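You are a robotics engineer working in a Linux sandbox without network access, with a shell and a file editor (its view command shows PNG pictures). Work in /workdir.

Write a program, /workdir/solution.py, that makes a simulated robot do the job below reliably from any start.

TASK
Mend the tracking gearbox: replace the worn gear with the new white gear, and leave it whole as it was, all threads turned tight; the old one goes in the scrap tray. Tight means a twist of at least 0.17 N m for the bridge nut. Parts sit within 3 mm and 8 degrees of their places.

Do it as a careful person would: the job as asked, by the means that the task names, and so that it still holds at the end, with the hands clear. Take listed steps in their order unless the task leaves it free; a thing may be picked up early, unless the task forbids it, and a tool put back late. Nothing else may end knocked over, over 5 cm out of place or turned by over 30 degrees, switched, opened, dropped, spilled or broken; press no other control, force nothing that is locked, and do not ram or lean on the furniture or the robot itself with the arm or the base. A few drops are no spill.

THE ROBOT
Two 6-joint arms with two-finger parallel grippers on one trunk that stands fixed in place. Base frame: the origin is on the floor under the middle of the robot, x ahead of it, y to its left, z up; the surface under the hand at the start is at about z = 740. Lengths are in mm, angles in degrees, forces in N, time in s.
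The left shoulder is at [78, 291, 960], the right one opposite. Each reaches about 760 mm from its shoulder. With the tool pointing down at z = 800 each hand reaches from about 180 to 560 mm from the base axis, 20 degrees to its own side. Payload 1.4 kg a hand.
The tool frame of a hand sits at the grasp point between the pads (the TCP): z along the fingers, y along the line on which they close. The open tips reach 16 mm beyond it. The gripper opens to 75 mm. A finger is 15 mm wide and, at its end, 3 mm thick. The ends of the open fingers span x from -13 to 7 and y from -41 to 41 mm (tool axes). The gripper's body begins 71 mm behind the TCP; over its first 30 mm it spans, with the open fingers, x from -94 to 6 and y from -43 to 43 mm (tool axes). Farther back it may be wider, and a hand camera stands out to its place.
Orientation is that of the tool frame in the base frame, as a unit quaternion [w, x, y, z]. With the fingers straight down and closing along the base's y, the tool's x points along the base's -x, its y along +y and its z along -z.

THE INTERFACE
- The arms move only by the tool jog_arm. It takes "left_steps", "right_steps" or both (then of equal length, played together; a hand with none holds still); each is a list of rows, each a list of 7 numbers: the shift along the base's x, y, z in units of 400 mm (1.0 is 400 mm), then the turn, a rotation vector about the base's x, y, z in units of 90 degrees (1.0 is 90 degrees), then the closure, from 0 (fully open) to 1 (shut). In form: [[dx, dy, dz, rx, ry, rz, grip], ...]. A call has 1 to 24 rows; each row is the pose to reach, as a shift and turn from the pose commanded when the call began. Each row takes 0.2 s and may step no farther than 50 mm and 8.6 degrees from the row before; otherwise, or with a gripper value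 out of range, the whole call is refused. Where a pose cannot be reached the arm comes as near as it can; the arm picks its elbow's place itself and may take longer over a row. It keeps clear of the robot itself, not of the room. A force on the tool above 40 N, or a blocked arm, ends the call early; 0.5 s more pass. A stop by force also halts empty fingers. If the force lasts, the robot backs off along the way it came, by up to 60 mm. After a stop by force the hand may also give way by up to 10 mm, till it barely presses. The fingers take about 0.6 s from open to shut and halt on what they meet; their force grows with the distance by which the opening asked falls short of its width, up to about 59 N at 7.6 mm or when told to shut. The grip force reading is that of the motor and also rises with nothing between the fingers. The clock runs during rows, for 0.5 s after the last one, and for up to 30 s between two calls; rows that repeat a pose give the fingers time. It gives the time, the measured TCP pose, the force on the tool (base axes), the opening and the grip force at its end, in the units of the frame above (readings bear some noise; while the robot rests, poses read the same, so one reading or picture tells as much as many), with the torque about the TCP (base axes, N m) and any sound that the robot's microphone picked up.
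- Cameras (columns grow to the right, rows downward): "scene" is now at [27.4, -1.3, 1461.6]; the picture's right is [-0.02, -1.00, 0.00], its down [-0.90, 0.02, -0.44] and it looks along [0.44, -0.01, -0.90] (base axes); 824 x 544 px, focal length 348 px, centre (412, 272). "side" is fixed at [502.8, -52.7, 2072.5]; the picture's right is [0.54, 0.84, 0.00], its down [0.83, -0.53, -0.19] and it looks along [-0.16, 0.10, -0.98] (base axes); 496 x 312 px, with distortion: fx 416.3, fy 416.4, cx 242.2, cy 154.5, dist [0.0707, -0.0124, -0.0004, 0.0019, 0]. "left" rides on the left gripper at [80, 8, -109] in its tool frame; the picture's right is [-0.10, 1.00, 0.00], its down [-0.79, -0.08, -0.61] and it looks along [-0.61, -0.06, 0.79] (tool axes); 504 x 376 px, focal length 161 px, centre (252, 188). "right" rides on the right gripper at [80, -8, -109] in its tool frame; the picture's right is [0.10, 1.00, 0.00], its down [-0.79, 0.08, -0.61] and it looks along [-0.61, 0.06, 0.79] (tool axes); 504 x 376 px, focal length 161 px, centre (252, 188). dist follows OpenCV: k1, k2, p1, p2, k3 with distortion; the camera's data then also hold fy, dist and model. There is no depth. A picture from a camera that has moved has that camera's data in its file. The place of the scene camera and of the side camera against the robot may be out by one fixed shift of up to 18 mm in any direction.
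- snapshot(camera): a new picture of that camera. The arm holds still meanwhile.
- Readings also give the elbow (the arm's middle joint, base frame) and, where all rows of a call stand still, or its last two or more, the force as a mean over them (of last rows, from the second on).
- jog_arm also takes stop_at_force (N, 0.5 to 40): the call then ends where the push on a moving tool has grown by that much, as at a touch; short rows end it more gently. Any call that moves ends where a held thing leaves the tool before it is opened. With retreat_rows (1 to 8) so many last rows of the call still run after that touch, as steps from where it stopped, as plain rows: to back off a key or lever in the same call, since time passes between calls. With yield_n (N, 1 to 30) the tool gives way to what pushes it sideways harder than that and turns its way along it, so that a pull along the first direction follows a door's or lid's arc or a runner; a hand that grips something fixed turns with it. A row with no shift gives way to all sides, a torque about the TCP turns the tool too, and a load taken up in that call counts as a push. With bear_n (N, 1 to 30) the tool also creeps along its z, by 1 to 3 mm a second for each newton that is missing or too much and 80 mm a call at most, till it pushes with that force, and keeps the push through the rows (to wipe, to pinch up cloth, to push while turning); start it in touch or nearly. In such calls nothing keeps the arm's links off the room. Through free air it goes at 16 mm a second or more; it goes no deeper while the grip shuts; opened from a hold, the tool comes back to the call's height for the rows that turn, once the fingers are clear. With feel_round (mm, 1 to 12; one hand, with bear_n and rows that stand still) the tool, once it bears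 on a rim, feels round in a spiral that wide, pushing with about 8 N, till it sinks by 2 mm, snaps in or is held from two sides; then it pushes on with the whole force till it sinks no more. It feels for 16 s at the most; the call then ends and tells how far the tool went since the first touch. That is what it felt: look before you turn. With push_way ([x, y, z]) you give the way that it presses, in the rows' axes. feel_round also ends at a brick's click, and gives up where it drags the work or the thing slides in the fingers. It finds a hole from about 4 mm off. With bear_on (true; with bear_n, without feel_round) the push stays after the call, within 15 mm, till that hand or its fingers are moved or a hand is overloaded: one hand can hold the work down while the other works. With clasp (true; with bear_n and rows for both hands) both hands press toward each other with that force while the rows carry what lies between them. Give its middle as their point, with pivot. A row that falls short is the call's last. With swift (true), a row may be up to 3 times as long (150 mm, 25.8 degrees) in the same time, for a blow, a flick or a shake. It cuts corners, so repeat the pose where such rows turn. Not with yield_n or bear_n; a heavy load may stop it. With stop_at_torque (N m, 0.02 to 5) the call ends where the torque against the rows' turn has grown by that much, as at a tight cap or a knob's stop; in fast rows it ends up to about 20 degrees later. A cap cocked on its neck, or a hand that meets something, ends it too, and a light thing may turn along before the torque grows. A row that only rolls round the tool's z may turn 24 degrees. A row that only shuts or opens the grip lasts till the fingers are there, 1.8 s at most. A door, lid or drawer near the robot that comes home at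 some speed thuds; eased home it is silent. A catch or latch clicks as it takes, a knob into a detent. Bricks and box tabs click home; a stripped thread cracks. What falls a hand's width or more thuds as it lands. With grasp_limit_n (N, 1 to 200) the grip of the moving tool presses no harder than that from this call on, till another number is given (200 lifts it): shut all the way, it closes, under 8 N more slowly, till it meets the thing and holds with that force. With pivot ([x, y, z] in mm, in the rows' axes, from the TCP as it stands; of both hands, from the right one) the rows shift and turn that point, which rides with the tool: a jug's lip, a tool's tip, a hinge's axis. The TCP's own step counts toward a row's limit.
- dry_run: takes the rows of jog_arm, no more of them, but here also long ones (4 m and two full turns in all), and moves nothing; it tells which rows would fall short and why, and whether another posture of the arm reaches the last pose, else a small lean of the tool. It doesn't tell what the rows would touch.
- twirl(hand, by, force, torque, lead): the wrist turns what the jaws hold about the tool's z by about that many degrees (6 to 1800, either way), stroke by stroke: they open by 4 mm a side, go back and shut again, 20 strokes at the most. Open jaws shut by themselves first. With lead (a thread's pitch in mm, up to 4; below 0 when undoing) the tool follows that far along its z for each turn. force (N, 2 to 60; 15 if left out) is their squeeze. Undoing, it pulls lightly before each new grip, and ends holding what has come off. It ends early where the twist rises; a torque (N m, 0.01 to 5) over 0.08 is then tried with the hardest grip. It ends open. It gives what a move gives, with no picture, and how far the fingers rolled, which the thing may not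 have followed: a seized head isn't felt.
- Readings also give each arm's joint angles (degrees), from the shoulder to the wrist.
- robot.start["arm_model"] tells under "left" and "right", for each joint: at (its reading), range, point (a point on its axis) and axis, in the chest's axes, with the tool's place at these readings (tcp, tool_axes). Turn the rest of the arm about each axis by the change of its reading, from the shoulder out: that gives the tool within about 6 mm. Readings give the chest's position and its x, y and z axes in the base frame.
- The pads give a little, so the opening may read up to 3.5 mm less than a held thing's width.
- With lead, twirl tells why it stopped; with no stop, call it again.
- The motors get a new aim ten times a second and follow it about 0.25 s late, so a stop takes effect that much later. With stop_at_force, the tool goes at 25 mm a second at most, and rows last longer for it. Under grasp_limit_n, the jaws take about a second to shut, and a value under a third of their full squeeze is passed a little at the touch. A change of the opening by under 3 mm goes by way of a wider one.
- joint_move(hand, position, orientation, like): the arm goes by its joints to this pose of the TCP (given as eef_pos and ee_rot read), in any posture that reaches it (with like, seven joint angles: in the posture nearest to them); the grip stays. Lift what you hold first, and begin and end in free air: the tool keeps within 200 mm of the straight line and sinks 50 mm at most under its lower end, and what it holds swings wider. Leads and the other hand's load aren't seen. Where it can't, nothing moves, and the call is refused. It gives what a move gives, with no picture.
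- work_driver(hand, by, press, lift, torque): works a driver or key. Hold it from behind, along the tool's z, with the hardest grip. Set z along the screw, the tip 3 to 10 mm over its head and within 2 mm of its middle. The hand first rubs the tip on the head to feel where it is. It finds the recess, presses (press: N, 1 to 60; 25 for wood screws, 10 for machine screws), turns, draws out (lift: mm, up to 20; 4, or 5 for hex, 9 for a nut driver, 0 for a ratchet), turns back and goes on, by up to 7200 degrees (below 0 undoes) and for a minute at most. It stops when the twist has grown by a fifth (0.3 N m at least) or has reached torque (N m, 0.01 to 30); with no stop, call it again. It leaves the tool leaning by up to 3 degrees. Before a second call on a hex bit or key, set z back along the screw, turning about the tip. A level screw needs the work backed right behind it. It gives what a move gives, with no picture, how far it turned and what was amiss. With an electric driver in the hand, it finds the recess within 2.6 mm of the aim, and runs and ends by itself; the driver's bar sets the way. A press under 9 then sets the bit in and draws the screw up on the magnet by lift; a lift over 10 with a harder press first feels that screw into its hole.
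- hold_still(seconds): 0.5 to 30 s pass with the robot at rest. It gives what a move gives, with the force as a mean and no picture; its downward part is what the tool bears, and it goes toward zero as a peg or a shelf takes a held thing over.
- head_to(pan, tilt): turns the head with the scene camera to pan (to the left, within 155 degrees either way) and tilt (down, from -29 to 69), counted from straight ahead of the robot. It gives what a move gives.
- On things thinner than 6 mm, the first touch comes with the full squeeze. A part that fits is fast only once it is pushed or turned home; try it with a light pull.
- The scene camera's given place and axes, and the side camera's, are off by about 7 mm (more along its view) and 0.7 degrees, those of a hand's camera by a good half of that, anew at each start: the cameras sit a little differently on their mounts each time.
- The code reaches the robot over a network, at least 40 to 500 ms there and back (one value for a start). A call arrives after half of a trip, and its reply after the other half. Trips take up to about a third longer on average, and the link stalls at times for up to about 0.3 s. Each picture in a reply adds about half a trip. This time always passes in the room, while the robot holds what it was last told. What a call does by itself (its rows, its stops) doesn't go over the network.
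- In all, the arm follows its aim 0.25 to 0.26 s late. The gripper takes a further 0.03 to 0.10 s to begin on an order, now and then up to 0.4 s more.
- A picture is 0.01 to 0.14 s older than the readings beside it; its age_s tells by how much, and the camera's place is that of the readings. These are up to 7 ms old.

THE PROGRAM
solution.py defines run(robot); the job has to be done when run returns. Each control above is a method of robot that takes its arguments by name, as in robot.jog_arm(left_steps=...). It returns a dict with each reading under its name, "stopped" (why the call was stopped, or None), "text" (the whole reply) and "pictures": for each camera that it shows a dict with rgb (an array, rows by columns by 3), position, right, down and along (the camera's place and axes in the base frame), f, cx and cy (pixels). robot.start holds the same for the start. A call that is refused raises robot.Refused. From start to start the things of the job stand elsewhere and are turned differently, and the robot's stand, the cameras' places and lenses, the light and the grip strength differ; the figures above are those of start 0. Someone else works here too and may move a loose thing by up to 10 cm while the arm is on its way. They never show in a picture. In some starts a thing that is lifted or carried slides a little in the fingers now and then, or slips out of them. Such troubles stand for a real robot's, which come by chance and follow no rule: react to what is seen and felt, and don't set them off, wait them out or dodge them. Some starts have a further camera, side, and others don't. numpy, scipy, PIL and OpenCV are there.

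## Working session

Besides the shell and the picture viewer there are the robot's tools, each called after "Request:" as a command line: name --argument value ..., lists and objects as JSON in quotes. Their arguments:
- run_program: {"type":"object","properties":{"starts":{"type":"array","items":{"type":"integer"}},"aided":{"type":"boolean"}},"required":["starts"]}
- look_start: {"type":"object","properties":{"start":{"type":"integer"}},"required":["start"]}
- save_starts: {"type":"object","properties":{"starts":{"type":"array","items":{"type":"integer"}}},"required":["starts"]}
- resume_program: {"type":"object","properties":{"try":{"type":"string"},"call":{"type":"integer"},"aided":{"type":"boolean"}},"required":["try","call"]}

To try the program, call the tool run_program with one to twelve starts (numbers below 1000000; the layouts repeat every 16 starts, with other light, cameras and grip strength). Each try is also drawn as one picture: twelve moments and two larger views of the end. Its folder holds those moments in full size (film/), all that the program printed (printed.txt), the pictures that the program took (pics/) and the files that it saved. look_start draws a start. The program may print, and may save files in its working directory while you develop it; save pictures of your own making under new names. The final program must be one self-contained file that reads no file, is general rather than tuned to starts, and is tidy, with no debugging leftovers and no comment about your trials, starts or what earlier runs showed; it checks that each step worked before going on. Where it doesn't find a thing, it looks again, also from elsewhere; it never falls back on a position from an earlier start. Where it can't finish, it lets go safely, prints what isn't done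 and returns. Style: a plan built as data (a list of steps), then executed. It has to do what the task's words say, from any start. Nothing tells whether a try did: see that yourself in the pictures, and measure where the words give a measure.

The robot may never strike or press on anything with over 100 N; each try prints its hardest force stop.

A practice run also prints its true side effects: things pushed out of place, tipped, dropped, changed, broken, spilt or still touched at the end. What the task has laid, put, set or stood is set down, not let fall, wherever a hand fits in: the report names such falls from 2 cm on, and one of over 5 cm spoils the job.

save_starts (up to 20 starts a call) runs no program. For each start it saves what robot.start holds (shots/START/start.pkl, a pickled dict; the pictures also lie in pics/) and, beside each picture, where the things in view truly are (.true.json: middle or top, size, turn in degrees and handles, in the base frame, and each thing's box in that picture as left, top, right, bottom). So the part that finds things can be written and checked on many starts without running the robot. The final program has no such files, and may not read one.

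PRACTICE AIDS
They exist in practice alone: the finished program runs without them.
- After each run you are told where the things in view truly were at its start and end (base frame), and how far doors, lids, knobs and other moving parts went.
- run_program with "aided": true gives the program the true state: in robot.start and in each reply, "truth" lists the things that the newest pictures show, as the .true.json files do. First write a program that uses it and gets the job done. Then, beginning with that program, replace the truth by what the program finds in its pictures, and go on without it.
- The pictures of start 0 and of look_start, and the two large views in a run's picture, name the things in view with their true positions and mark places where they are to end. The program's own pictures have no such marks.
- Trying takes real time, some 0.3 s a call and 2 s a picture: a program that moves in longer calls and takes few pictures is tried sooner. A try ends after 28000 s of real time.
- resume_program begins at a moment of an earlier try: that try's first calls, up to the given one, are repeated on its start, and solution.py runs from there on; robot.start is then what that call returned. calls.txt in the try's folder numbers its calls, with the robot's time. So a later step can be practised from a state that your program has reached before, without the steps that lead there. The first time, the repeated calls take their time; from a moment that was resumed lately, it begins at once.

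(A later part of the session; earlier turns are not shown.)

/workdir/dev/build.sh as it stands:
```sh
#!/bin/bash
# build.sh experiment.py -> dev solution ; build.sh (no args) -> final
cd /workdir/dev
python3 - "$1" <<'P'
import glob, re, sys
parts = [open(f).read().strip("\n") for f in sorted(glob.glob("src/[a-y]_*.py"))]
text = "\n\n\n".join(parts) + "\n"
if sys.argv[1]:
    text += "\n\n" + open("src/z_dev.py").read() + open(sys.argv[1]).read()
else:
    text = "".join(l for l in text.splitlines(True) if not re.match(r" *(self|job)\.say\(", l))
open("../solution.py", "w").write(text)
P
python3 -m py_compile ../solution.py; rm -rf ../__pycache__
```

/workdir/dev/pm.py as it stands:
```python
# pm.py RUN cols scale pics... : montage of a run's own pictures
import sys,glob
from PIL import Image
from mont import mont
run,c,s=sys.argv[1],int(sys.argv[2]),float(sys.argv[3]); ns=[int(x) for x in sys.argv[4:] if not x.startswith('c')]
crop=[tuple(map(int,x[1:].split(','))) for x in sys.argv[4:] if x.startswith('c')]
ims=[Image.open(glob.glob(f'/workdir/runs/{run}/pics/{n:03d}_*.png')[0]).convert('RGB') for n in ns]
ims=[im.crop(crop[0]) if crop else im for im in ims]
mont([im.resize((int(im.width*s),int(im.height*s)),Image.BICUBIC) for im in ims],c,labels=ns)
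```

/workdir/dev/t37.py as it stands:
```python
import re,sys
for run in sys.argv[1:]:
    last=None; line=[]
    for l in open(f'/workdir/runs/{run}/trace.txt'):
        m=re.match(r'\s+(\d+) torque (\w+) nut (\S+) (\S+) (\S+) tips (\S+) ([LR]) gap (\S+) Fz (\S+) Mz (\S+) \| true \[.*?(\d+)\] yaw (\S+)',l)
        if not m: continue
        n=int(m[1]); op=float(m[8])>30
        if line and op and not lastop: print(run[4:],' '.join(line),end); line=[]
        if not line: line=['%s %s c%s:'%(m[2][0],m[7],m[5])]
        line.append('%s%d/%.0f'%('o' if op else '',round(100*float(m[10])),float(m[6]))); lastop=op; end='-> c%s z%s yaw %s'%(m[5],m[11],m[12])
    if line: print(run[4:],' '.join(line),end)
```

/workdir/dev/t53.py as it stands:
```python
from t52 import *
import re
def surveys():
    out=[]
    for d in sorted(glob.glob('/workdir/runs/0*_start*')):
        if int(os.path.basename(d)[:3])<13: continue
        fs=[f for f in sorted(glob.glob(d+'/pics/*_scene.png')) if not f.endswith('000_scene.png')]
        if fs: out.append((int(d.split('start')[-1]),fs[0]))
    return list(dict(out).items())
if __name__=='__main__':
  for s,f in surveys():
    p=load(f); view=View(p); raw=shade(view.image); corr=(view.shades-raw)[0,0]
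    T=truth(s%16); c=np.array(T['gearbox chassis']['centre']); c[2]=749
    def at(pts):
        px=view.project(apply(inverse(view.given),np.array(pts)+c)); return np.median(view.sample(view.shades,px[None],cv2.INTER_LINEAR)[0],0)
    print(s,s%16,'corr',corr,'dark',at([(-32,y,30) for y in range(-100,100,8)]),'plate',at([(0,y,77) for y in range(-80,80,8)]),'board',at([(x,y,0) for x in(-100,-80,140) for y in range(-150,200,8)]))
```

```bash
cd /workdir/dev; python3 t37.py 024_start137 024_start133 024_start140 024_start155 020_start49 020_start50 | cut -c1-330; grep -n "nut" ../runs/024_start137/trace.txt | grep -v torque | tail -48 | cut -c1-200
```

```text
start137 l L c0.45: o1/6 o5/5 6/5 7/5 6/5 10/5 5/5 11/5 4/5 3/5 -1/5 3/5 9/5 8/5 4/5 -> c0.14 z85 yaw -37
start137 l L c0.11: o0/7 o2/6 2/5 3/5 8/5 6/5 10/5 8/5 17/5 22/5 26/5 32/5 31/5 -> c-0.09 z84 yaw -105
start137 r R c0.4: o4/8 o2/7 6/6 3/6 8/6 11/6 8/6 8/6 5/6 10/7 5/6 8/6 6/6 8/6 8/6 -> c0.08 z84 yaw 57
start137 r R c0.06: o1/6 o2/3 o4/5 5/5 10/5 15/5 17/5 23/5 30/5 44/5 -> c-0.04 z84 yaw 19
start133 l L c0.4: o3/6 o7/7 o6/4 9/4 10/4 9/5 7/4 5/4 4/3 8/3 5/3 11/3 9/3 12/3 9/3 7/3 -> c0.09 z84 yaw -37
start133 l L c0.06: o4/5 o3/5 5/6 7/5 10/5 14/5 23/5 32/5 32/6 38/5 -> c-0.07 z84 yaw -84
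start133 r R c0.4: o0/5 o5/5 4/5 5/5 5/5 4/5 8/5 5/5 7/6 3/5 7/5 2/5 9/5 6/6 4/6 -> c0.08 z84 yaw 94
start133 r R c0.06: o6/7 o4/5 6/5 13/5 11/5 20/5 20/5 32/5 40/5 -> c-0.06 z84 yaw 51
start140 l L c0.4: o2/5 o5/5 12/5 4/5 9/5 8/5 8/5 7/5 6/5 7/5 6/5 9/4 6/4 6/4 8/4 -> c0.08 z84 yaw -105
start140 l L c0.06: o2/5 o1/6 6/6 11/6 7/6 13/6 15/6 20/6 28/6 30/5 40/5 -> c-0.07 z84 yaw -149
start140 r R c0.4: o2/6 o3/5 3/5 7/5 9/5 6/5 8/5 9/5 6/5 8/5 10/5 11/5 8/5 11/4 6/4 -> c0.08 z84 yaw 75
start140 r R c0.06: o6/4 o2/5 1/5 5/5 10/5 11/5 28/5 29/5 36/5 40/5 -> c-0.09 z84 yaw 26
start155 l L c0.45: o8/9 o1/5 6/5 7/5 4/5 8/5 9/5 8/5 11/5 8/5 9/5 7/5 6/5 8/5 4/4 -> c0.14 z85 yaw 4
start155 l L c0.11: o3/6 o2/2 o2/4 4/5 9/5 8/5 9/5 14/5 10/5 21/5 33/5 41/5 -> c-0.06 z84 yaw -59
start155 r R c0.4: o3/-2 o8/6 5/6 7/6 8/6 10/6 9/6 5/6 8/5 8/6 8/6 3/6 7/6 9/6 3/5 -> c0.08 z85 yaw -12
start155 r R c0.06: o4/1 o2/7 5/7 10/7 11/6 23/7 32/7 35/6 -> c-0.05 z84 yaw -53
start49 l L c0.45: o1/6 o0/8 o2/7 o3/6 2/6 11/6 7/6 8/6 7/6 4/6 7/5 10/5 6/5 6/5 6/5 5/5 6/5 -> c0.14 z85 yaw 130
start49 l L c0.11: o0/1 o1/8 o4/5 9/5 7/5 8/5 8/5 11/5 17/4 20/4 28/4 31/4 40/4 -> c-0.07 z84 yaw 64
start49 r R c0.4: o4/6 o4/6 4/7 11/6 5/6 7/6 8/6 7/6 6/6 7/6 9/6 9/6 6/6 15/6 9/6 8/6 -> c0.07 z84 yaw 71
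start49 r R c0.05: o3/5 o1/6 10/6 5/6 11/6 16/6 17/5 25/6 30/6 35/6 -> c-0.06 z84 yaw 30
start50 l L c0.4: o3/7 o1/5 6/4 7/5 6/5 2/4 9/4 2/4 6/4 6/4 6/4 8/4 5/5 2/5 5/5 -> c0.08 z84 yaw -50
start50 l L c0.06: o1/5 o3/7 o6/6 5/6 7/6 9/6 18/6 26/6 26/6 31/6 39/6 -> c-0.07 z84 yaw -96
start50 r R c0.4: o-1/8 o6/4 6/4 5/4 10/4 5/5 7/4 6/4 7/4 7/4 6/4 7/4 8/4 9/4 5/4 -> c0.08 z84 yaw 72
start50 r R c0.06: o6/5 o1/8 o2/5 9/5 9/5 12/5 16/5 24/5 22/5 29/5 37/5 -> c-0.06 z84 yaw 31
478:  627 reach right nut [ -0.2   1.  -34.9   0.1   0.2   0. ] R gap 37.2 Fz -1 Mz 0.02 | true [   0 -105   90] yaw 45 tilt 0 err [ 0.  -0.   0.4] mytilt 0.0
482:  634 reach right nut [-0.4  0.6 -0.3  0.  -0.2 -0. ] R gap 37.2 Fz 1 Mz 0.02 | true [   0 -105   90] yaw 45 tilt 0 err [ 0.  -0.   0.4] mytilt 0.0
483:  637 swung right nut tips 5.84 [-2.7  0.8 -3.4 -0.4  0.3  0.1] R gap 37.2 Fz 0 Mz 0.02 | true [   0 -105   90] yaw 45 tilt 0 err [ 0.  -0.   0.4] mytilt 0.0
485:  638 on pin right nut 0.98 [-0.4 -0.1  6.1  0.  -0.   0. ] R gap 37.2 Fz 0 Mz 0.02 | true [   0 -105   90] yaw 45 tilt 0 err [ 0.  -0.   0.4] mytilt 0.0
486:  640 swung right nut tips 8.05 [ 0.  -2.4 -1.2 -0.6  0.7 -0.1] R gap 37.2 Fz -0 Mz -0.04 | true [   0 -105   90] yaw 45 tilt 0 err [ 0.  -0.   0.4] mytilt 0.0
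488:  641 on pin right nut 1.0 [-0.1 -0.1  6.1 -0.   0.  -0. ] R gap 37.2 Fz -0 Mz -0.04 | true [   0 -105   90] yaw 45 tilt 0 err [ 0.  -0.   0.4] mytilt 0.0
489:  642 stroke right nut 5.45 True tips 7.36 R gap 23.6 Fz 1 Mz 0.08 | true [   0 -105   90] yaw -156 tilt 0 err [ 0.  -0.  -0.2] mytilt 0.0
490:  645 swung right nut tips 6.56 [ 0.7 -1.1 -2.1 -0.4  0.5 -0.1] R gap 37.6 Fz -2 Mz -0.01 | true [   0 -105   90] yaw -156 tilt 0 err [ 0.  -0.  -0.2] mytilt 0.0
492:  646 on pin right nut 1.0 [ 0.  -0.1  5.5 -0.  -0.   0. ] R gap 37.6 Fz -2 Mz -0.01 | true [   0 -105   90] yaw -156 tilt 0 err [ 0.  -0.  -0.2] mytilt 0.0
493:  647 stroke right nut 4.89 True tips 6.47 R gap 23.6 Fz 0 Mz 0.11 | true [   0 -105   89] yaw 5 tilt 0 err [ 0.  -0.   0.3] mytilt 0.0
494:  649 swung right nut tips 7.12 [ 0.3 -2.3 -1.  -0.4  0.4 -0.3] R gap 37.6 Fz -0 Mz -0.03 | true [   0 -105   89] yaw 5 tilt 0 err [ 0.  -0.   0.3] mytilt 0.0
496:  650 on pin right nut 1.0 [-0.  -0.2  4.9 -0.   0.   0. ] R gap 37.6 Fz -0 Mz -0.03 | true [   0 -105   89] yaw 5 tilt 0 err [ 0.  -0.   0.3] mytilt 0.0
497:  651 stroke right nut 4.34 True tips 6.66 R gap 23.2 Fz 1 Mz 0.09 | true [   0 -105   89] yaw 165 tilt 0 err [ 0.  -0.  -0.3] mytilt 0.0
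498:  654 swung right nut tips 6.91 [ 0.6 -0.3 -0.7 -0.1  0.2 -0.3] R gap 37.2 Fz -1 Mz -0.05 | true [   0 -105   89] yaw 165 tilt 0 err [ 0.  -0.  -0.3] mytilt 0.0
500:  655 on pin right nut 1.0 [-0.  -0.2  4.4 -0.   0.   0. ] R gap 37.2 Fz -1 Mz -0.05 | true [   0 -105   89] yaw 165 tilt 0 err [ 0.  -0.  -0.3] mytilt 0.0
501:  656 stroke right nut 3.79 True tips 5.79 R gap 23.9 Fz 2 Mz 0.06 | true [   0 -105   88] yaw -35 tilt 0 err [ 0.  -0.   0.2] mytilt 0.0
502:  659 swung right nut tips 6.01 [ 0.  -2.6 -1.1 -0.3  0.2 -0.2] R gap 37.6 Fz 1 Mz -0.07 | true [   0 -105   88] yaw -35 tilt 0 err [ 0.  -0.   0.2] mytilt 0.0
504:  660 on pin right nut 1.0 [-0.  -0.1  3.9 -0.   0.   0. ] R gap 37.6 Fz 1 Mz -0.07 | true [   0 -105   88] yaw -35 tilt 0 err [ 0.  -0.   0.2] mytilt 0.0
505:  661 stroke right nut 3.23 True tips 7.56 R gap 23.6 Fz 1 Mz -0.03 | true [   0 -105   88] yaw 128 tilt 0 err [ 0.  -0.  -0.4] mytilt 0.0
506:  663 swung right nut tips 5.99 [ 1.1 -2.  -0.5 -0.  -0.1 -0.3] R gap 37.6 Fz 1 Mz -0.05 | true [   0 -105   88] yaw 128 tilt 0 err [ 0.  -0.  -0.4] mytilt 0.0
508:  664 on pin right nut 1.0 [-0.1 -0.1  3.3 -0.  -0.  -0. ] R gap 37.6 Fz 1 Mz -0.05 | true [   0 -105   88] yaw 128 tilt 0 err [ 0.  -0.  -0.4] mytilt 0.0
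509:  665 stroke right nut 2.68 True tips 6.47 R gap 23.6 Fz 0 Mz 0.09 | true [   0 -105   87] yaw -74 tilt 0 err [ 0.  -0.   0.1] mytilt 0.0
510:  667 swung right nut tips 6.34 [ 1.8 -1.4  0.4 -0.  -0.1 -0.2] R gap 37.2 Fz -0 Mz -0.04 | true [   1 -105   87] yaw -75 tilt 0 err [-1.  -0.   0.1] mytilt 0.0
512:  668 on pin right nut 1.0 [-0.  -0.1  2.7 -0.  -0.   0. ] R gap 37.2 Fz -0 Mz -0.04 | true [   1 -105   87] yaw -75 tilt 0 err [-1.  -0.   0.1] mytilt 0.0
513:  669 stroke right nut 2.13 True tips 5.47 R gap 23.9 Fz -1 Mz 0.07 | true [   1 -105   87] yaw 86 tilt 0 err [-1.  -0.  -0.5] mytilt 0.0
514:  671 swung right nut tips 6.03 [ 0.9 -1.4  0.6 -0.  -0.   0.1] R gap 37.6 Fz 0 Mz -0.02 | true [   1 -105   87] yaw 86 tilt 0 err [-1.  -0.  -0.5] mytilt 0.0
516:  672 on pin right nut 0.99 [-0.  -0.1  2.2 -0.  -0.   0. ] R gap 37.6 Fz 0 Mz -0.02 | true [   1 -105   87] yaw 86 tilt 0 err [-1.  -0.  -0.5] mytilt 0.0
517:  673 stroke right nut 1.57 True tips 4.52 R gap 23.6 Fz 0 Mz 0.08 | true [   1 -105   86] yaw -114 tilt 0 err [-1. -0. -0.] mytilt 0.0
518:  675 swung right nut tips 4.61 [ 1.1 -1.3 -0.6 -0.   0.1 -0.1] R gap 37.6 Fz -1 Mz -0.05 | true [   1 -105   86] yaw -114 tilt 0 err [-1. -0. -0.] mytilt 0.0
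520:  676 on pin right nut 0.93 [-0.  -0.1  1.7 -0.  -0.   0. ] R gap 37.6 Fz -1 Mz -0.05 | true [   1 -105   86] yaw -114 tilt 0 err [-1. -0. -0.] mytilt 0.0
521:  677 stroke right nut 1.02 True tips 3.88 R gap 23.6 Fz -0 Mz 0.06 | true [   1 -105   85] yaw 45 tilt 0 err [-1.  -0.   0.4] mytilt 0.0
522:  679 swung right nut tips 4.48 [ 1.2 -1.4 -0.7 -0.2  0.  -0.2] R gap 37.2 Fz -1 Mz -0.03 | true [   1 -105   85] yaw 45 tilt 0 err [-1.  -0.   0.4] mytilt 0.0
524:  680 on pin right nut 0.94 [-0.  -0.1  1.2 -0.  -0.   0. ] R gap 37.2 Fz -1 Mz -0.03 | true [   1 -105   85] yaw 45 tilt 0 err [-1.  -0.   0.4] mytilt 0.0
525:  681 stroke right nut 0.46 True tips 4.05 R gap 23.9 Fz 1 Mz 0.05 | true [   1 -105   85] yaw -155 tilt 0 err [-1.  -0.  -0.1] mytilt 0.0
526:  683 swung right nut tips 5.05 [ 1.3 -1.4 -0.1  0.   0.  -0.2] R gap 37.6 Fz 0 Mz -0.04 | true [   1 -105   85] yaw -155 tilt 0 err [-1.  -0.  -0.1] mytilt 0.0
528:  684 on pin right nut 0.9 [-0.1 -0.1  0.5 -0.  -0.  -0. ] R gap 37.6 Fz 0 Mz -0.04 | true [   1 -105   85] yaw -155 tilt 0 err [-1.  -0.  -0.1] mytilt 0.0
529:  685 stroke right nut 0.4 True tips 5.14 R gap 23.6 Fz 0 Mz 0.00 | true [   1 -105   85] yaw -178 tilt 0 err [-1.  -0.  -0.2] mytilt 0.0
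530:  687 swung right nut tips 4.01 [ 0.1 -0.1 -1.2  0.2  0.1 -0.2] R gap 37.6 Fz 0 Mz 0.00 | true [   1 -105   85] yaw -179 tilt 0 err [-1.  -0.  -0.2] mytilt 0.0
532:  688 on pin right nut 0.93 [-0.1 -0.1  0.5  0.  -0.   0. ] R gap 37.6 Fz 0 Mz 0.00 | true [   1 -105   85] yaw -179 tilt 0 err [-1.  -0.  -0.2] mytilt 0.0
533:  690 swung right nut tips 9.45 [ 1.7  2.5  4.3  0.4 -0.7 -0.1] R gap 37.6 Fz -1 Mz 0.06 | true [   1 -105   85] yaw -179 tilt 0 err [-1.  -0.  -0.2] mytilt 0.0
535:  691 on pin right nut 0.92 [-0.2 -0.1  0.5 -0.   0.   0. ] R gap 37.6 Fz -1 Mz 0.06 | true [   1 -105   85] yaw -179 tilt 0 err [-1.  -0.  -0.2] mytilt 0.0
551:  712 swung right nut tips 1.28 [-2.5 -3.  -3.9 -0.7  0.5 -0.2] R gap 37.6 Fz 0 Mz -0.03 | true [   1 -105   84] yaw 57 tilt 0 err [-1.  -0.   0.5] mytilt 0.0
553:  713 on pin right nut 0.9 [-0.1 -0.1  0.1 -0.  -0.   0. ] R gap 37.6 Fz 0 Mz -0.03 | true [   1 -105   84] yaw 57 tilt 0 err [-1.  -0.   0.5] mytilt 0.0
554:  715 swung right nut tips 7.86 [ 1.7  2.7  2.7  0.4 -0.8  0.1] R gap 37.6 Fz 0 Mz 0.03 | true [   1 -105   84] yaw 57 tilt 0 err [-1.  -0.   0.5] mytilt 0.0
556:  716 on pin right nut 0.86 [-0.2 -0.   0.1 -0.   0.   0. ] R gap 37.6 Fz 0 Mz 0.03 | true [   1 -105   84] yaw 57 tilt 0 err [-1.  -0.   0.5] mytilt 0.0
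567:  732 swung right nut tips 6.06 [ 0.2 -0.   0.9  0.3 -0.1  0.1] R gap 37.6 Fz -1 Mz 0.02 | true [   1 -105   84] yaw 19 tilt 0 err [-1.  -0.   0.4] mytilt 0.0
569:  733 on pin right nut 0.9 [-0.1  0.  -0.3 -0.  -0.   0. ] R gap 37.6 Fz -1 Mz 0.02 | true [   1 -105   84] yaw 19 tilt 0 err [-1.  -0.   0.4] mytilt 0.0
570:MARK 15 screw the right nut tight: call 736, sim 1306 s, real 1703 s
```

```bash
cd /workdir/dev; ./build.sh; python3 lint.py; cp -r src src_v9; cp ../solution.py solution_v9.py; md5sum ../solution.py
```

```text
4a35e245d4de3339ba5b2c5cf90df880  ../solution.py
```

Request:
run_program --starts '[236,237,238,239,240,241,242,243,244,245,246,247]'

```text
start 236: the program ran to its end; ended at 1475 s after 933 calls; force stops 0; side effects: none; picture: runs/028_start236/film.png
truly, at the start (base frame, mm): white gear middle [242.0, -35.0, 757.0], turned 159.0 degrees; blue gear middle [375.0, -3.0, 800.0], turned -86.0 degrees; orange gear middle [375.0, -41.0, 809.0], turned -86.0 degrees; bridge plate middle [375.0, 10.0, 823.0], turned -90.0 degrees; bridge nut middle [375.0, 115.0, 833.0], turned -90.0 degrees; bridge nut middle [375.0, -95.0, 833.0], turned -90.0 degrees; worn gear middle [375.0, 34.0, 791.0], turned -86.0 degrees; scrap tray top [320.0, -253.0, 753.0], turned -158.0 degrees; scrap tray middle [320.0, -253.0, 761.0], turned -158.0 degrees; gearbox chassis middle [375.0, 10.0, 794.0], turned -90.0 degrees; gearbox board middle [405.0, 10.0, 749.0], turned -90.0 degrees; gearbox leaflet middle [691.0, -14.0, 873.0], turned -93.0 degrees
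truly, at the end (base frame, mm): white gear middle [377.0, 34.0, 791.0], turned 136.0 degrees; blue gear middle [377.0, -3.0, 800.0], turned -85.0 degrees; orange gear middle [377.0, -40.0, 809.0], turned -86.0 degrees; bridge plate middle [377.0, 9.0, 823.0], turned -90.0 degrees; bridge nut middle [377.0, 115.0, 833.0], turned -98.0 degrees; bridge nut middle [377.0, -95.0, 833.0], turned 12.0 degrees; worn gear middle [321.0, -252.0, 762.0], turned -120.0 degrees; scrap tray top [321.0, -253.0, 753.0], turned -158.0 degrees; scrap tray middle [321.0, -253.0, 761.0], turned -158.0 degrees; gearbox chassis middle [377.0, 10.0, 794.0], turned -90.0 degrees; gearbox board middle [406.0, 10.0, 749.0], turned -90.0 degrees; yellow lead middle [563.0, -448.0, 743.0]
The gearbox is mended.

start 237: the program ran to its end; ended at 1488 s after 792 calls; force stops 0; side effects: none; picture: runs/028_start237/film.png
truly, at the start (base frame, mm): white gear middle [289.0, -34.0, 756.0], turned -99.0 degrees; blue gear middle [425.0, 47.0, 800.0], turned -86.0 degrees; orange gear middle [425.0, 9.0, 809.0], turned -86.0 degrees; bridge plate middle [425.0, 60.0, 823.0], turned -90.0 degrees; bridge nut middle [425.0, 165.0, 833.0], turned -90.0 degrees; bridge nut middle [425.0, -45.0, 833.0], turned -90.0 degrees; worn gear middle [425.0, 84.0, 791.0], turned -86.0 degrees; scrap tray top [434.0, -178.0, 753.0], turned 23.0 degrees; gearbox chassis middle [425.0, 60.0, 794.0], turned -90.0 degrees; scrap tray middle [434.0, -178.0, 761.0], turned 23.0 degrees; gearbox board middle [455.0, 60.0, 749.0], turned -90.0 degrees
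truly, at the end (base frame, mm): white gear middle [427.0, 84.0, 791.0], turned -102.0 degrees; blue gear middle [428.0, 46.0, 800.0], turned -99.0 degrees; orange gear middle [428.0, 9.0, 809.0], turned -84.0 degrees; bridge plate middle [427.0, 60.0, 823.0], turned -89.0 degrees; bridge nut middle [426.0, 165.0, 833.0], turned -102.0 degrees; bridge nut middle [428.0, -45.0, 833.0], turned 11.0 degrees; worn gear middle [433.0, -176.0, 762.0], turned -129.0 degrees; scrap tray top [435.0, -178.0, 753.0], turned 23.0 degrees; scrap tray middle [435.0, -178.0, 761.0], turned 23.0 degrees; gearbox chassis middle [427.0, 60.0, 794.0], turned -89.0 degrees; gearbox board middle [455.0, 60.0, 749.0], turned -90.0 degrees
The gearbox is mended.

start 238: the program ran to its end; ended at 1252 s after 730 calls; force stops 0; side effects: none; picture: runs/028_start238/film.png
truly, at the start (base frame, mm): white gear middle [333.0, 252.0, 758.0], turned 174.0 degrees; blue gear middle [425.0, 97.0, 800.0], turned -86.0 degrees; orange gear middle [425.0, 59.0, 809.0], turned -86.0 degrees; bridge plate middle [425.0, 110.0, 823.0], turned -90.0 degrees; bridge nut middle [425.0, 215.0, 833.0], turned -90.0 degrees; bridge nut middle [425.0, 5.0, 833.0], turned -90.0 degrees; worn gear middle [425.0, 134.0, 791.0], turned -86.0 degrees; scrap tray top [399.0, -126.0, 753.0], turned 79.0 degrees; scrap tray middle [399.0, -126.0, 761.0], turned 79.0 degrees; gearbox chassis middle [425.0, 110.0, 794.0], turned -90.0 degrees; gearbox board middle [455.0, 110.0, 749.0], turned -90.0 degrees
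truly, at the end (base frame, mm): white gear middle [428.0, 133.0, 791.0], turned 159.0 degrees; blue gear middle [429.0, 96.0, 800.0], turned -85.0 degrees; orange gear middle [429.0, 58.0, 809.0], turned -85.0 degrees; bridge plate middle [429.0, 109.0, 823.0], turned -89.0 degrees; bridge nut middle [427.0, 214.0, 833.0], turned -122.0 degrees; bridge nut middle [430.0, 4.0, 833.0], turned 12.0 degrees; worn gear middle [403.0, -128.0, 762.0], turned -113.0 degrees; scrap tray top [399.0, -126.0, 753.0], turned 79.0 degrees; scrap tray middle [399.0, -126.0, 761.0], turned 79.0 degrees; gearbox chassis middle [428.0, 109.0, 794.0], turned -89.0 degrees; gearbox board middle [455.0, 110.0, 749.0], turned -90.0 degrees; yellow lead middle [613.0, -348.0, 743.0]
The gearbox is mended.

start 239: the program ran to its end; ended at 1269 s after 742 calls; force stops 0; side effects: none; picture: runs/028_start239/film.png
truly, at the start (base frame, mm): white gear middle [320.0, -20.0, 758.0], turned 135.0 degrees; blue gear middle [425.0, -4.0, 800.0], turned -86.0 degrees; orange gear middle [425.0, -41.0, 809.0], turned -86.0 degrees; bridge plate middle [425.0, 10.0, 823.0], turned -90.0 degrees; bridge nut middle [425.0, 115.0, 833.0], turned -90.0 degrees; bridge nut middle [425.0, -95.0, 833.0], turned -90.0 degrees; worn gear middle [425.0, 34.0, 791.0], turned -86.0 degrees; scrap tray top [398.0, -214.0, 753.0], turned 157.0 degrees; gearbox chassis middle [425.0, 10.0, 794.0], turned -90.0 degrees; scrap tray middle [398.0, -214.0, 761.0], turned 157.0 degrees; gearbox board middle [455.0, 10.0, 749.0], turned -90.0 degrees
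truly, at the end (base frame, mm): white gear middle [427.0, 34.0, 791.0], turned 167.0 degrees; blue gear middle [427.0, -3.0, 800.0], turned -87.0 degrees; orange gear middle [427.0, -41.0, 809.0], turned -86.0 degrees; bridge plate middle [427.0, 9.0, 823.0], turned -90.0 degrees; bridge nut middle [427.0, 115.0, 833.0], turned -100.0 degrees; bridge nut middle [427.0, -95.0, 833.0], turned 25.0 degrees; worn gear middle [400.0, -214.0, 762.0], turned -115.0 degrees; scrap tray top [398.0, -214.0, 753.0], turned 157.0 degrees; scrap tray middle [398.0, -214.0, 761.0], turned 157.0 degrees; gearbox chassis middle [427.0, 10.0, 794.0], turned -90.0 degrees; gearbox board middle [455.0, 10.0, 749.0], turned -90.0 degrees; yellow lead middle [613.0, -448.0, 743.0]
The gearbox is mended.

start 240: the program ran to its end; ended at 1284 s after 767 calls; force stops 0; side effects: none; picture: runs/028_start240/film.png
truly, at the start (base frame, mm): white gear middle [291.0, -122.0, 758.0], turned 78.0 degrees; blue gear middle [375.0, 97.0, 800.0], turned -86.0 degrees; orange gear middle [375.0, 59.0, 809.0], turned -86.0 degrees; bridge plate middle [375.0, 110.0, 823.0], turned -90.0 degrees; bridge nut middle [375.0, 215.0, 833.0], turned -90.0 degrees; bridge nut middle [375.0, 5.0, 833.0], turned -90.0 degrees; worn gear middle [375.0, 134.0, 791.0], turned -86.0 degrees; scrap tray top [430.0, -120.0, 753.0], turned -90.0 degrees; gearbox chassis middle [375.0, 110.0, 794.0], turned -90.0 degrees; gearbox board middle [405.0, 110.0, 749.0], turned -90.0 degrees; red lead middle [563.0, -473.0, 743.0]; yellow lead middle [563.0, -348.0, 743.0]; scrap tray middle [430.0, -120.0, 761.0], turned -90.0 degrees; gearbox leaflet middle [685.0, 118.0, 873.0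], turned -89.0 degrees
truly, at the end (base frame, mm): white gear middle [377.0, 134.0, 791.0], turned 111.0 degrees; blue gear middle [377.0, 96.0, 800.0], turned -85.0 degrees; orange gear middle [377.0, 59.0, 809.0], turned -99.0 degrees; bridge plate middle [377.0, 109.0, 823.0], turned -90.0 degrees; bridge nut middle [376.0, 215.0, 833.0], turned -119.0 degrees; bridge nut middle [377.0, 5.0, 833.0], turned 22.0 degrees; worn gear middle [431.0, -120.0, 762.0], turned -106.0 degrees; scrap tray top [430.0, -120.0, 753.0], turned -90.0 degrees; gearbox chassis middle [376.0, 110.0, 794.0], turned -90.0 degrees; scrap tray middle [430.0, -120.0, 761.0], turned -90.0 degrees; gearbox board middle [405.0, 110.0, 749.0], turned -90.0 degrees; yellow lead middle [563.0, -348.0, 743.0]; red lead middle [563.0, -473.0, 743.0]
The gearbox is mended.

start 241: the program ran to its end; ended at 1211 s after 731 calls; force stops 0; side effects: none; picture: runs/028_start241/film.png
truly, at the start (base frame, mm): white gear middle [324.0, -226.0, 758.0], turned 58.0 degrees; blue gear middle [425.0, -53.0, 800.0], turned -86.0 degrees; orange gear middle [425.0, -91.0, 809.0], turned -86.0 degrees; bridge plate middle [425.0, -40.0, 823.0], turned -90.0 degrees; bridge nut middle [425.0, 65.0, 833.0], turned -90.0 degrees; bridge nut middle [425.0, -145.0, 833.0], turned -90.0 degrees; worn gear middle [425.0, -16.0, 791.0], turned -86.0 degrees; scrap tray top [480.0, -270.0, 753.0], turned -90.0 degrees; gearbox chassis middle [425.0, -40.0, 794.0], turned -90.0 degrees; scrap tray middle [480.0, -270.0, 761.0], turned -90.0 degrees; gearbox board middle [455.0, -40.0, 749.0], turned -90.0 degrees
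truly, at the end (base frame, mm): white gear middle [427.0, -16.0, 791.0], turned 80.0 degrees; blue gear middle [427.0, -54.0, 800.0], turned -85.0 degrees; orange gear middle [428.0, -91.0, 809.0], turned -86.0 degrees; bridge plate middle [427.0, -40.0, 823.0], turned -90.0 degrees; bridge nut middle [426.0, 65.0, 833.0], turned -104.0 degrees; bridge nut middle [428.0, -145.0, 833.0], turned 28.0 degrees; worn gear middle [480.0, -269.0, 762.0], turned -120.0 degrees; scrap tray top [480.0, -270.0, 753.0], turned -90.0 degrees; scrap tray middle [480.0, -270.0, 761.0], turned -90.0 degrees; gearbox chassis middle [427.0, -40.0, 794.0], turned -90.0 degrees; gearbox board middle [455.0, -40.0, 749.0], turned -90.0 degrees
The gearbox is mended.

start 242: the program ran to its end; ended at 1660 s after 780 calls; force stops 0; side effects: none; picture: runs/028_start242/film.png
truly, at the start (base frame, mm): white gear middle [425.0, -208.0, 758.0], turned -56.0 degrees; blue gear middle [475.0, -4.0, 800.0], turned -86.0 degrees; orange gear middle [475.0, -41.0, 809.0], turned -86.0 degrees; bridge plate middle [475.0, 10.0, 823.0], turned -90.0 degrees; bridge nut middle [475.0, 115.0, 833.0], turned -90.0 degrees; bridge nut middle [475.0, -95.0, 833.0], turned -90.0 degrees; worn gear middle [475.0, 34.0, 791.0], turned -86.0 degrees; scrap tray top [530.0, -220.0, 753.0], turned -90.0 degrees; scrap tray middle [530.0, -220.0, 761.0], turned -90.0 degrees; gearbox chassis middle [475.0, 10.0, 794.0], turned -90.0 degrees; gearbox board middle [505.0, 10.0, 749.0], turned -90.0 degrees
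truly, at the end (base frame, mm): white gear middle [480.0, 34.0, 791.0], turned -64.0 degrees; blue gear middle [479.0, -4.0, 800.0], turned -85.0 degrees; orange gear middle [479.0, -41.0, 809.0], turned -87.0 degrees; bridge plate middle [479.0, 9.0, 823.0], turned -90.0 degrees; bridge nut middle [479.0, 115.0, 833.0], turned -96.0 degrees; bridge nut middle [479.0, -95.0, 833.0], turned 30.0 degrees; worn gear middle [528.0, -221.0, 762.0], turned -82.0 degrees; scrap tray top [530.0, -220.0, 753.0], turned -90.0 degrees; scrap tray middle [530.0, -220.0, 761.0], turned -90.0 degrees; gearbox chassis middle [479.0, 10.0, 794.0], turned -90.0 degrees
The gearbox is mended.

start 243: the program ran to its end; ended at 1894 s after 923 calls; force stops 0; side effects: none; picture: runs/028_start243/film.png
truly, at the start (base frame, mm): white gear middle [390.0, 133.0, 757.0], turned 74.0 degrees; blue gear middle [525.0, 96.0, 800.0], turned -86.0 degrees; orange gear middle [525.0, 59.0, 809.0], turned -86.0 degrees; bridge plate middle [525.0, 110.0, 823.0], turned -90.0 degrees; bridge nut middle [525.0, 215.0, 833.0], turned -90.0 degrees; bridge nut middle [525.0, 5.0, 833.0], turned -90.0 degrees; worn gear middle [525.0, 134.0, 791.0], turned -86.0 degrees; scrap tray top [478.0, -175.0, 753.0], turned -97.0 degrees; gearbox chassis middle [525.0, 110.0, 794.0], turned -90.0 degrees; scrap tray middle [478.0, -175.0, 761.0], turned -97.0 degrees; gearbox board middle [555.0, 110.0, 749.0], turned -90.0 degrees
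truly, at the end (base frame, mm): white gear middle [528.0, 134.0, 791.0], turned 81.0 degrees; blue gear middle [527.0, 97.0, 800.0], turned -90.0 degrees; orange gear middle [527.0, 59.0, 809.0], turned -86.0 degrees; bridge plate middle [527.0, 109.0, 823.0], turned -91.0 degrees; bridge nut middle [528.0, 215.0, 833.0], turned -118.0 degrees; bridge nut middle [526.0, 5.0, 833.0], turned -160.0 degrees; worn gear middle [479.0, -175.0, 762.0], turned -116.0 degrees; scrap tray top [479.0, -175.0, 753.0], turned -97.0 degrees; scrap tray middle [479.0, -175.0, 761.0], turned -97.0 degrees; gearbox chassis middle [527.0, 110.0, 794.0], turned -91.0 degrees; gearbox board middle [556.0, 110.0, 749.0], turned -90.0 degrees
The gearbox is mended.

start 244: the program ran to its end; ended at 1466 s after 746 calls; force stops 0; side effects: none; picture: runs/028_start244/film.png
truly, at the start (base frame, mm): white gear middle [354.0, 167.0, 758.0], turned 148.0 degrees; blue gear middle [475.0, 96.0, 800.0], turned -86.0 degrees; orange gear middle [475.0, 59.0, 809.0], turned -86.0 degrees; bridge plate middle [475.0, 110.0, 823.0], turned -90.0 degrees; bridge nut middle [475.0, 215.0, 833.0], turned -90.0 degrees; bridge nut middle [475.0, 5.0, 833.0], turned -90.0 degrees; worn gear middle [475.0, 134.0, 791.0], turned -86.0 degrees; scrap tray top [530.0, -120.0, 753.0], turned -90.0 degrees; gearbox chassis middle [475.0, 110.0, 794.0], turned -90.0 degrees; gearbox board middle [505.0, 110.0, 749.0], turned -90.0 degrees; scrap tray middle [530.0, -120.0, 761.0], turned -90.0 degrees
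truly, at the end (base frame, mm): white gear middle [476.0, 134.0, 791.0], turned 149.0 degrees; blue gear middle [476.0, 97.0, 800.0], turned -89.0 degrees; orange gear middle [475.0, 59.0, 809.0], turned -86.0 degrees; bridge plate middle [476.0, 110.0, 823.0], turned -91.0 degrees; bridge nut middle [477.0, 215.0, 833.0], turned -126.0 degrees; bridge nut middle [474.0, 5.0, 833.0], turned -106.0 degrees; worn gear middle [533.0, -122.0, 762.0], turned -92.0 degrees; scrap tray top [530.0, -120.0, 753.0], turned -90.0 degrees; gearbox chassis middle [476.0, 110.0, 794.0], turned -91.0 degrees; gearbox board middle [505.0, 110.0, 749.0], turned -90.0 degrees; scrap tray middle [530.0, -120.0, 761.0], turned -90.0 degrees
The gearbox is mended.

start 245: the program ran to its end; ended at 1189 s after 720 calls; force stops 0; side effects: none; picture: runs/028_start245/film.png
truly, at the start (base frame, mm): white gear middle [470.0, -38.0, 758.0], turned -60.0 degrees; blue gear middle [375.0, -54.0, 800.0], turned -86.0 degrees; orange gear middle [375.0, -91.0, 809.0], turned -86.0 degrees; bridge plate middle [375.0, -40.0, 823.0], turned -90.0 degrees; bridge nut middle [375.0, 65.0, 833.0], turned -90.0 degrees; bridge nut middle [375.0, -145.0, 833.0], turned -90.0 degrees; worn gear middle [375.0, -16.0, 791.0], turned -86.0 degrees; scrap tray top [308.0, -295.0, 753.0], turned 87.0 degrees; scrap tray middle [308.0, -295.0, 761.0], turned 87.0 degrees; gearbox chassis middle [375.0, -40.0, 794.0], turned -90.0 degrees; gearbox board middle [405.0, -40.0, 749.0], turned -90.0 degrees; yellow lead middle [563.0, -498.0, 743.0]; gearbox leaflet middle [695.0, -47.0, 873.0], turned -93.0 degrees
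truly, at the end (base frame, mm): white gear middle [376.0, -16.0, 791.0], turned -50.0 degrees; blue gear middle [376.0, -53.0, 800.0], turned -85.0 degrees; orange gear middle [377.0, -91.0, 809.0], turned -86.0 degrees; bridge plate middle [376.0, -40.0, 823.0], turned -90.0 degrees; bridge nut middle [376.0, 65.0, 833.0], turned -81.0 degrees; bridge nut middle [377.0, -145.0, 833.0], turned 29.0 degrees; worn gear middle [309.0, -295.0, 762.0], turned -127.0 degrees; scrap tray top [308.0, -295.0, 753.0], turned 87.0 degrees; scrap tray middle [308.0, -295.0, 761.0], turned 87.0 degrees; gearbox chassis middle [376.0, -40.0, 794.0], turned -90.0 degrees; gearbox board middle [405.0, -40.0, 749.0], turned -90.0 degrees; yellow lead middle [563.0, -498.0, 743.0]
The gearbox is mended.

start 246: the program ran to its end; ended at 1410 s after 829 calls; force stops 0; side effects: none; picture: runs/028_start246/film.png
truly, at the start (base frame, mm): white gear middle [346.0, -140.0, 758.0], turned -106.0 degrees; blue gear middle [425.0, 97.0, 800.0], turned -86.0 degrees; orange gear middle [425.0, 59.0, 809.0], turned -86.0 degrees; bridge plate middle [425.0, 110.0, 823.0], turned -90.0 degrees; bridge nut middle [425.0, 215.0, 833.0], turned -90.0 degrees; bridge nut middle [425.0, 5.0, 833.0], turned -90.0 degrees; worn gear middle [425.0, 134.0, 791.0], turned -86.0 degrees; scrap tray top [461.0, -84.0, 753.0], turned 176.0 degrees; gearbox chassis middle [425.0, 110.0, 794.0], turned -90.0 degrees; scrap tray middle [461.0, -84.0, 761.0], turned 176.0 degrees; gearbox board middle [455.0, 110.0, 749.0], turned -90.0 degrees; yellow lead middle [613.0, -348.0, 743.0]
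truly, at the end (base frame, mm): white gear middle [426.0, 134.0, 791.0], turned -72.0 degrees; blue gear middle [426.0, 96.0, 800.0], turned -86.0 degrees; orange gear middle [426.0, 59.0, 809.0], turned -86.0 degrees; bridge plate middle [427.0, 110.0, 823.0], turned -90.0 degrees; bridge nut middle [426.0, 215.0, 833.0], turned -125.0 degrees; bridge nut middle [426.0, 5.0, 833.0], turned -86.0 degrees; worn gear middle [462.0, -83.0, 762.0], turned -105.0 degrees; scrap tray top [462.0, -84.0, 753.0], turned 176.0 degrees; gearbox chassis middle [426.0, 110.0, 794.0], turned -90.0 degrees; gearbox board middle [455.0, 110.0, 749.0], turned -90.0 degrees; scrap tray middle [462.0, -84.0, 761.0], turned 176.0 degrees; yellow lead middle [613.0, -348.0, 743.0]
The gearbox is mended.

start 247: the program ran to its end; ended at 1411 s after 730 calls; force stops 0; side effects: none; picture: runs/028_start247/film.png
truly, at the start (base frame, mm): white gear middle [300.0, -59.0, 758.0], turned 24.0 degrees; blue gear middle [425.0, 147.0, 800.0], turned -86.0 degrees; orange gear middle [425.0, 109.0, 809.0], turned -86.0 degrees; bridge plate middle [425.0, 160.0, 823.0], turned -90.0 degrees; bridge nut middle [425.0, 265.0, 833.0], turned -90.0 degrees; bridge nut middle [425.0, 55.0, 833.0], turned -90.0 degrees; worn gear middle [425.0, 184.0, 791.0], turned -86.0 degrees; scrap tray top [480.0, -70.0, 753.0], turned -90.0 degrees; gearbox chassis middle [425.0, 160.0, 794.0], turned -90.0 degrees; scrap tray middle [480.0, -70.0, 761.0], turned -90.0 degrees; gearbox board middle [455.0, 160.0, 749.0], turned -90.0 degrees
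truly, at the end (base frame, mm): white gear middle [428.0, 184.0, 791.0], turned 62.0 degrees; blue gear middle [428.0, 146.0, 800.0], turned -86.0 degrees; orange gear middle [428.0, 109.0, 809.0], turned -86.0 degrees; bridge plate middle [428.0, 160.0, 823.0], turned -90.0 degrees; bridge nut middle [427.0, 265.0, 833.0], turned -116.0 degrees; bridge nut middle [428.0, 55.0, 833.0], turned -83.0 degrees; worn gear middle [481.0, -69.0, 762.0], turned -110.0 degrees; scrap tray top [481.0, -70.0, 753.0], turned -90.0 degrees; gearbox chassis middle [427.0, 160.0, 794.0], turned -90.0 degrees; gearbox board middle [456.0, 160.0, 749.0], turned -90.0 degrees; scrap tray middle [481.0, -70.0, 761.0], turned -90.0 degrees; yellow lead middle [613.0, -298.0, 743.0]; red lead middle [613.0, -423.0, 743.0]
The gearbox is mended.
```

```bash
cd /workdir; md5sum solution.py dev/solution_v9.py; ls runs/028_start236 runs/028_start236/film | tr '\n' ' '; echo; for d in runs/027_start* runs/028_start*; do echo "$(basename $d) scene-pics: $(ls $d/pics/*_scene.png | wc -l) [$(ls $d/pics/*_scene.png | xargs -n1 basename | cut -c1-3 | tail -n +3 | tr '\n' ' ')] | $(awk 'NF>4' $d/calls.txt | cut -d' ' -f5- | cut -c1-60 | sort | uniq -c | tr '\n' ';' | tr -s ' ')"; done
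```

```text
4a35e245d4de3339ba5b2c5cf90df880  solution.py
4a35e245d4de3339ba5b2c5cf90df880  dev/solution_v9.py
runs/028_start236: calls.txt film film.png pics printed.txt solution.py  runs/028_start236/film: 00_0s.png 01_45s.png 02_86s.png 03_158s.png 04_224s.png 05_361s.png 06_497s.png 07_720s.png 08_847s.png 09_1047s.png 10_1224s.png 11_1475s.png 
027_start224 scene-pics: 2 [] | 
027_start225 scene-pics: 2 [] | 
027_start226 scene-pics: 3 [549 ] | 
027_start227 scene-pics: 3 [442 ] | 
027_start228 scene-pics: 2 [] | 
027_start229 scene-pics: 33 [008 010 012 018 020 022 024 030 032 034 036 042 044 046 048 054 056 058 060 066 068 070 072 078 080 082 084 091 093 095 097 ] | 
027_start230 scene-pics: 2 [] | 
027_start231 scene-pics: 3 [434 ] | 
027_start232 scene-pics: 2 [] | 
027_start233 scene-pics: 2 [] | 
027_start234 scene-pics: 2 [] | 
027_start235 scene-pics: 2 [] | 
028_start236 scene-pics: 2 [] | 
028_start237 scene-pics: 3 [423 ] | 
028_start238 scene-pics: 2 [] | 
028_start239 scene-pics: 2 [] | 
028_start240 scene-pics: 3 [640 ] | 
028_start241 scene-pics: 2 [] | 
028_start242 scene-pics: 2 [] | 
028_start243 scene-pics: 2 [] | 
028_start244 scene-pics: 2 [] | 
028_start245 scene-pics: 2 [] | 
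028_start246 scene-pics: 2 [] | 
028_start247 scene-pics: 2 [] | 
```

View /workdir/runs/028_start236/film.png

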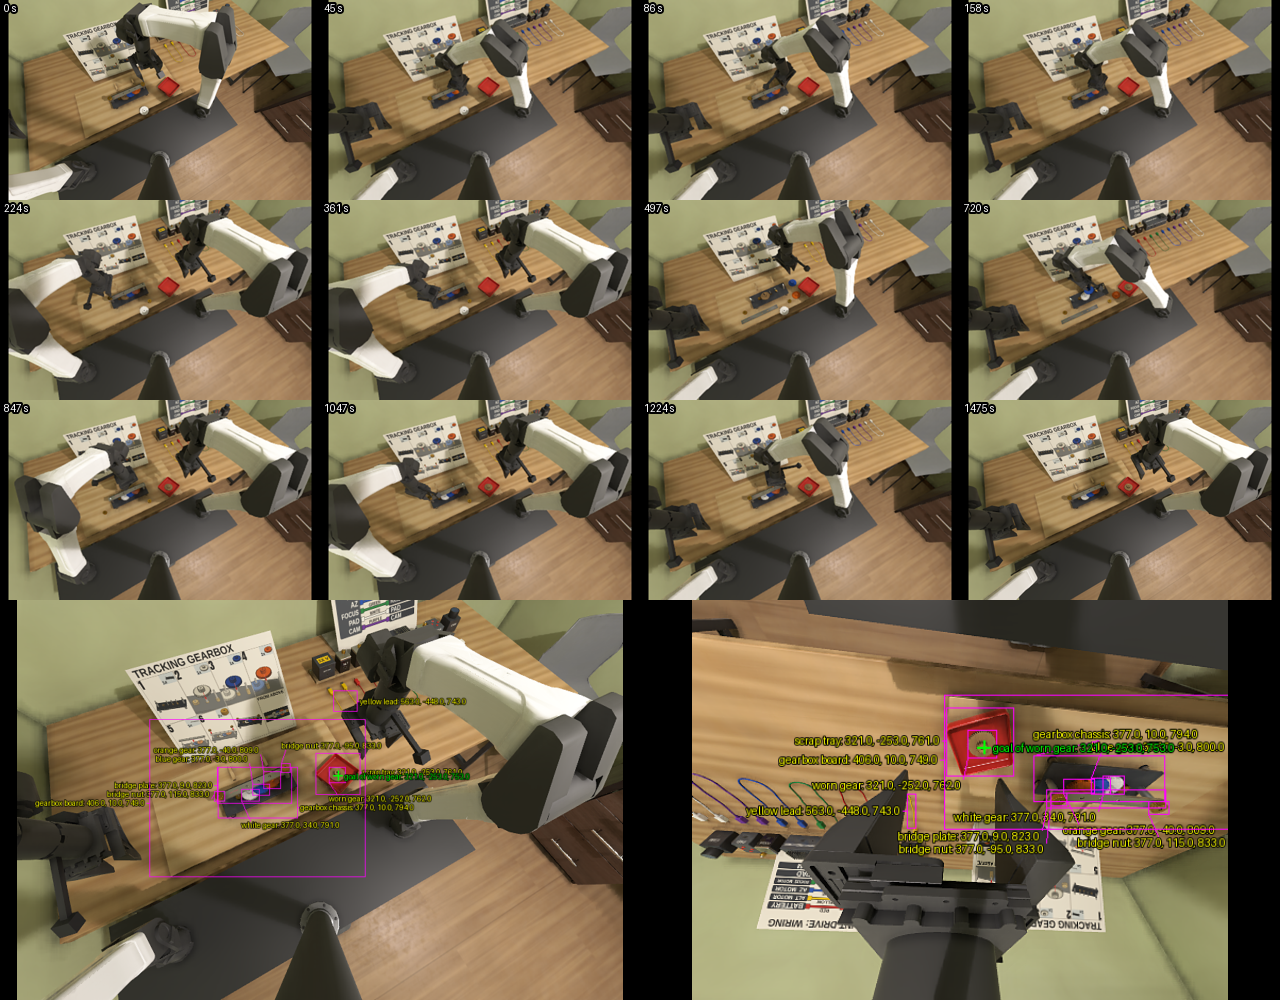

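```bash
cd /workdir; for d in runs/028_start*; do echo "$(basename $d): $(grep -v -E '^[0-9]+ [0-9.]+ s [a-z_]+$' $d/calls.txt | cut -c1-100 | tr '\n' ';')"; done; for s in 237:423 240:640; do ls runs/028_start${s%:*}/pics/*.png | xargs -n1 basename | awk -v n=${s#*:} '{k=substr($0,1,3)+0; if (k>n-45 && k<n+40) printf "%s ",$0}'; echo; done
```

```text
028_start236: 
028_start237: 
028_start238: 
028_start239: 
028_start240: 
028_start241: 
028_start242: 
028_start243: 
028_start244: 
028_start245: 
028_start246: 
028_start247: 
383_right.png 387_right.png 394_right.png 406_right.png 410_right.png 416_left.png 423_scene.png 427_left.png 430_left.png 435_left.png 438_left.png 442_left.png 447_left.png 450_left.png 462_left.png 
608_left.png 634_left.png 640_scene.png 644_right.png 648_right.png 651_right.png 654_right.png 657_right.png 664_right.png 669_right.png 675_right.png 679_right.png 
```

```bash
cd /workdir/dev; python3 pm.py 028_start237 4 0.64 394 406 410 416 423 427 430 435 438 442 447 450; cp ../pics/z.png ../pics/z237.png; ls ../runs/028_start240/pics/*.png | xargs -n1 basename | awk '{k=substr($0,1,3)+0; if (k>560 && k<640) printf "%s ",$0}'; python3 pm.py 028_start240 3 0.8 608 634 640 644 648 651 654 657 664; cp ../pics/z.png ../pics/z240.png; sed -n 600,640p ../runs/028_start240/calls.txt | tr '\n' ';'; grep -h -v -E '^[0-9]+ [0-9.]+ s [a-z_]+$' ../runs/02[1-7]*/calls.txt | cut -d' ' -f4- | cut -c1-70 | sort | uniq -c
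```

```text
561_left.png 564_left.png 586_left.png 589_left.png 608_left.png 634_left.png 600 976.0 s snapshot;601 980.9 s jog_arm;602 982.1 s hold_still;603 982.2 s snapshot;604 988.5 s jog_arm;605 989.7 s hold_still;606 990.9 s hold_still;607 993.1 s jog_arm;608 994.2 s hold_still;609 995.4 s hold_still;610 995.5 s snapshot;611 997.5 s jog_arm;612 998.6 s hold_still;613 1000.7 s jog_arm;614 1001.8 s hold_still;615 1002.0 s snapshot;616 1003.1 s jog_arm;617 1008.0 s jog_arm;618 1009.1 s hold_still;619 1010.3 s hold_still;620 1010.4 s snapshot;621 1013.8 s jog_arm;622 1014.9 s hold_still;623 1016.0 s hold_still;624 1016.1 s snapshot;625 1018.4 s jog_arm;626 1019.5 s hold_still;627 1019.6 s snapshot;628 1021.8 s jog_arm;629 1022.9 s hold_still;630 1025.0 s jog_arm;631 1026.1 s hold_still;632 1028.2 s jog_arm;633 1029.4 s hold_still;634 1031.5 s jog_arm;635 1032.6 s hold_still;636 1033.7 s hold_still;637 1035.0 s jog_arm;638 1036.0 s jog_arm;639 1036.3 s snapshot;640 1037.7 s jog_arm;
```

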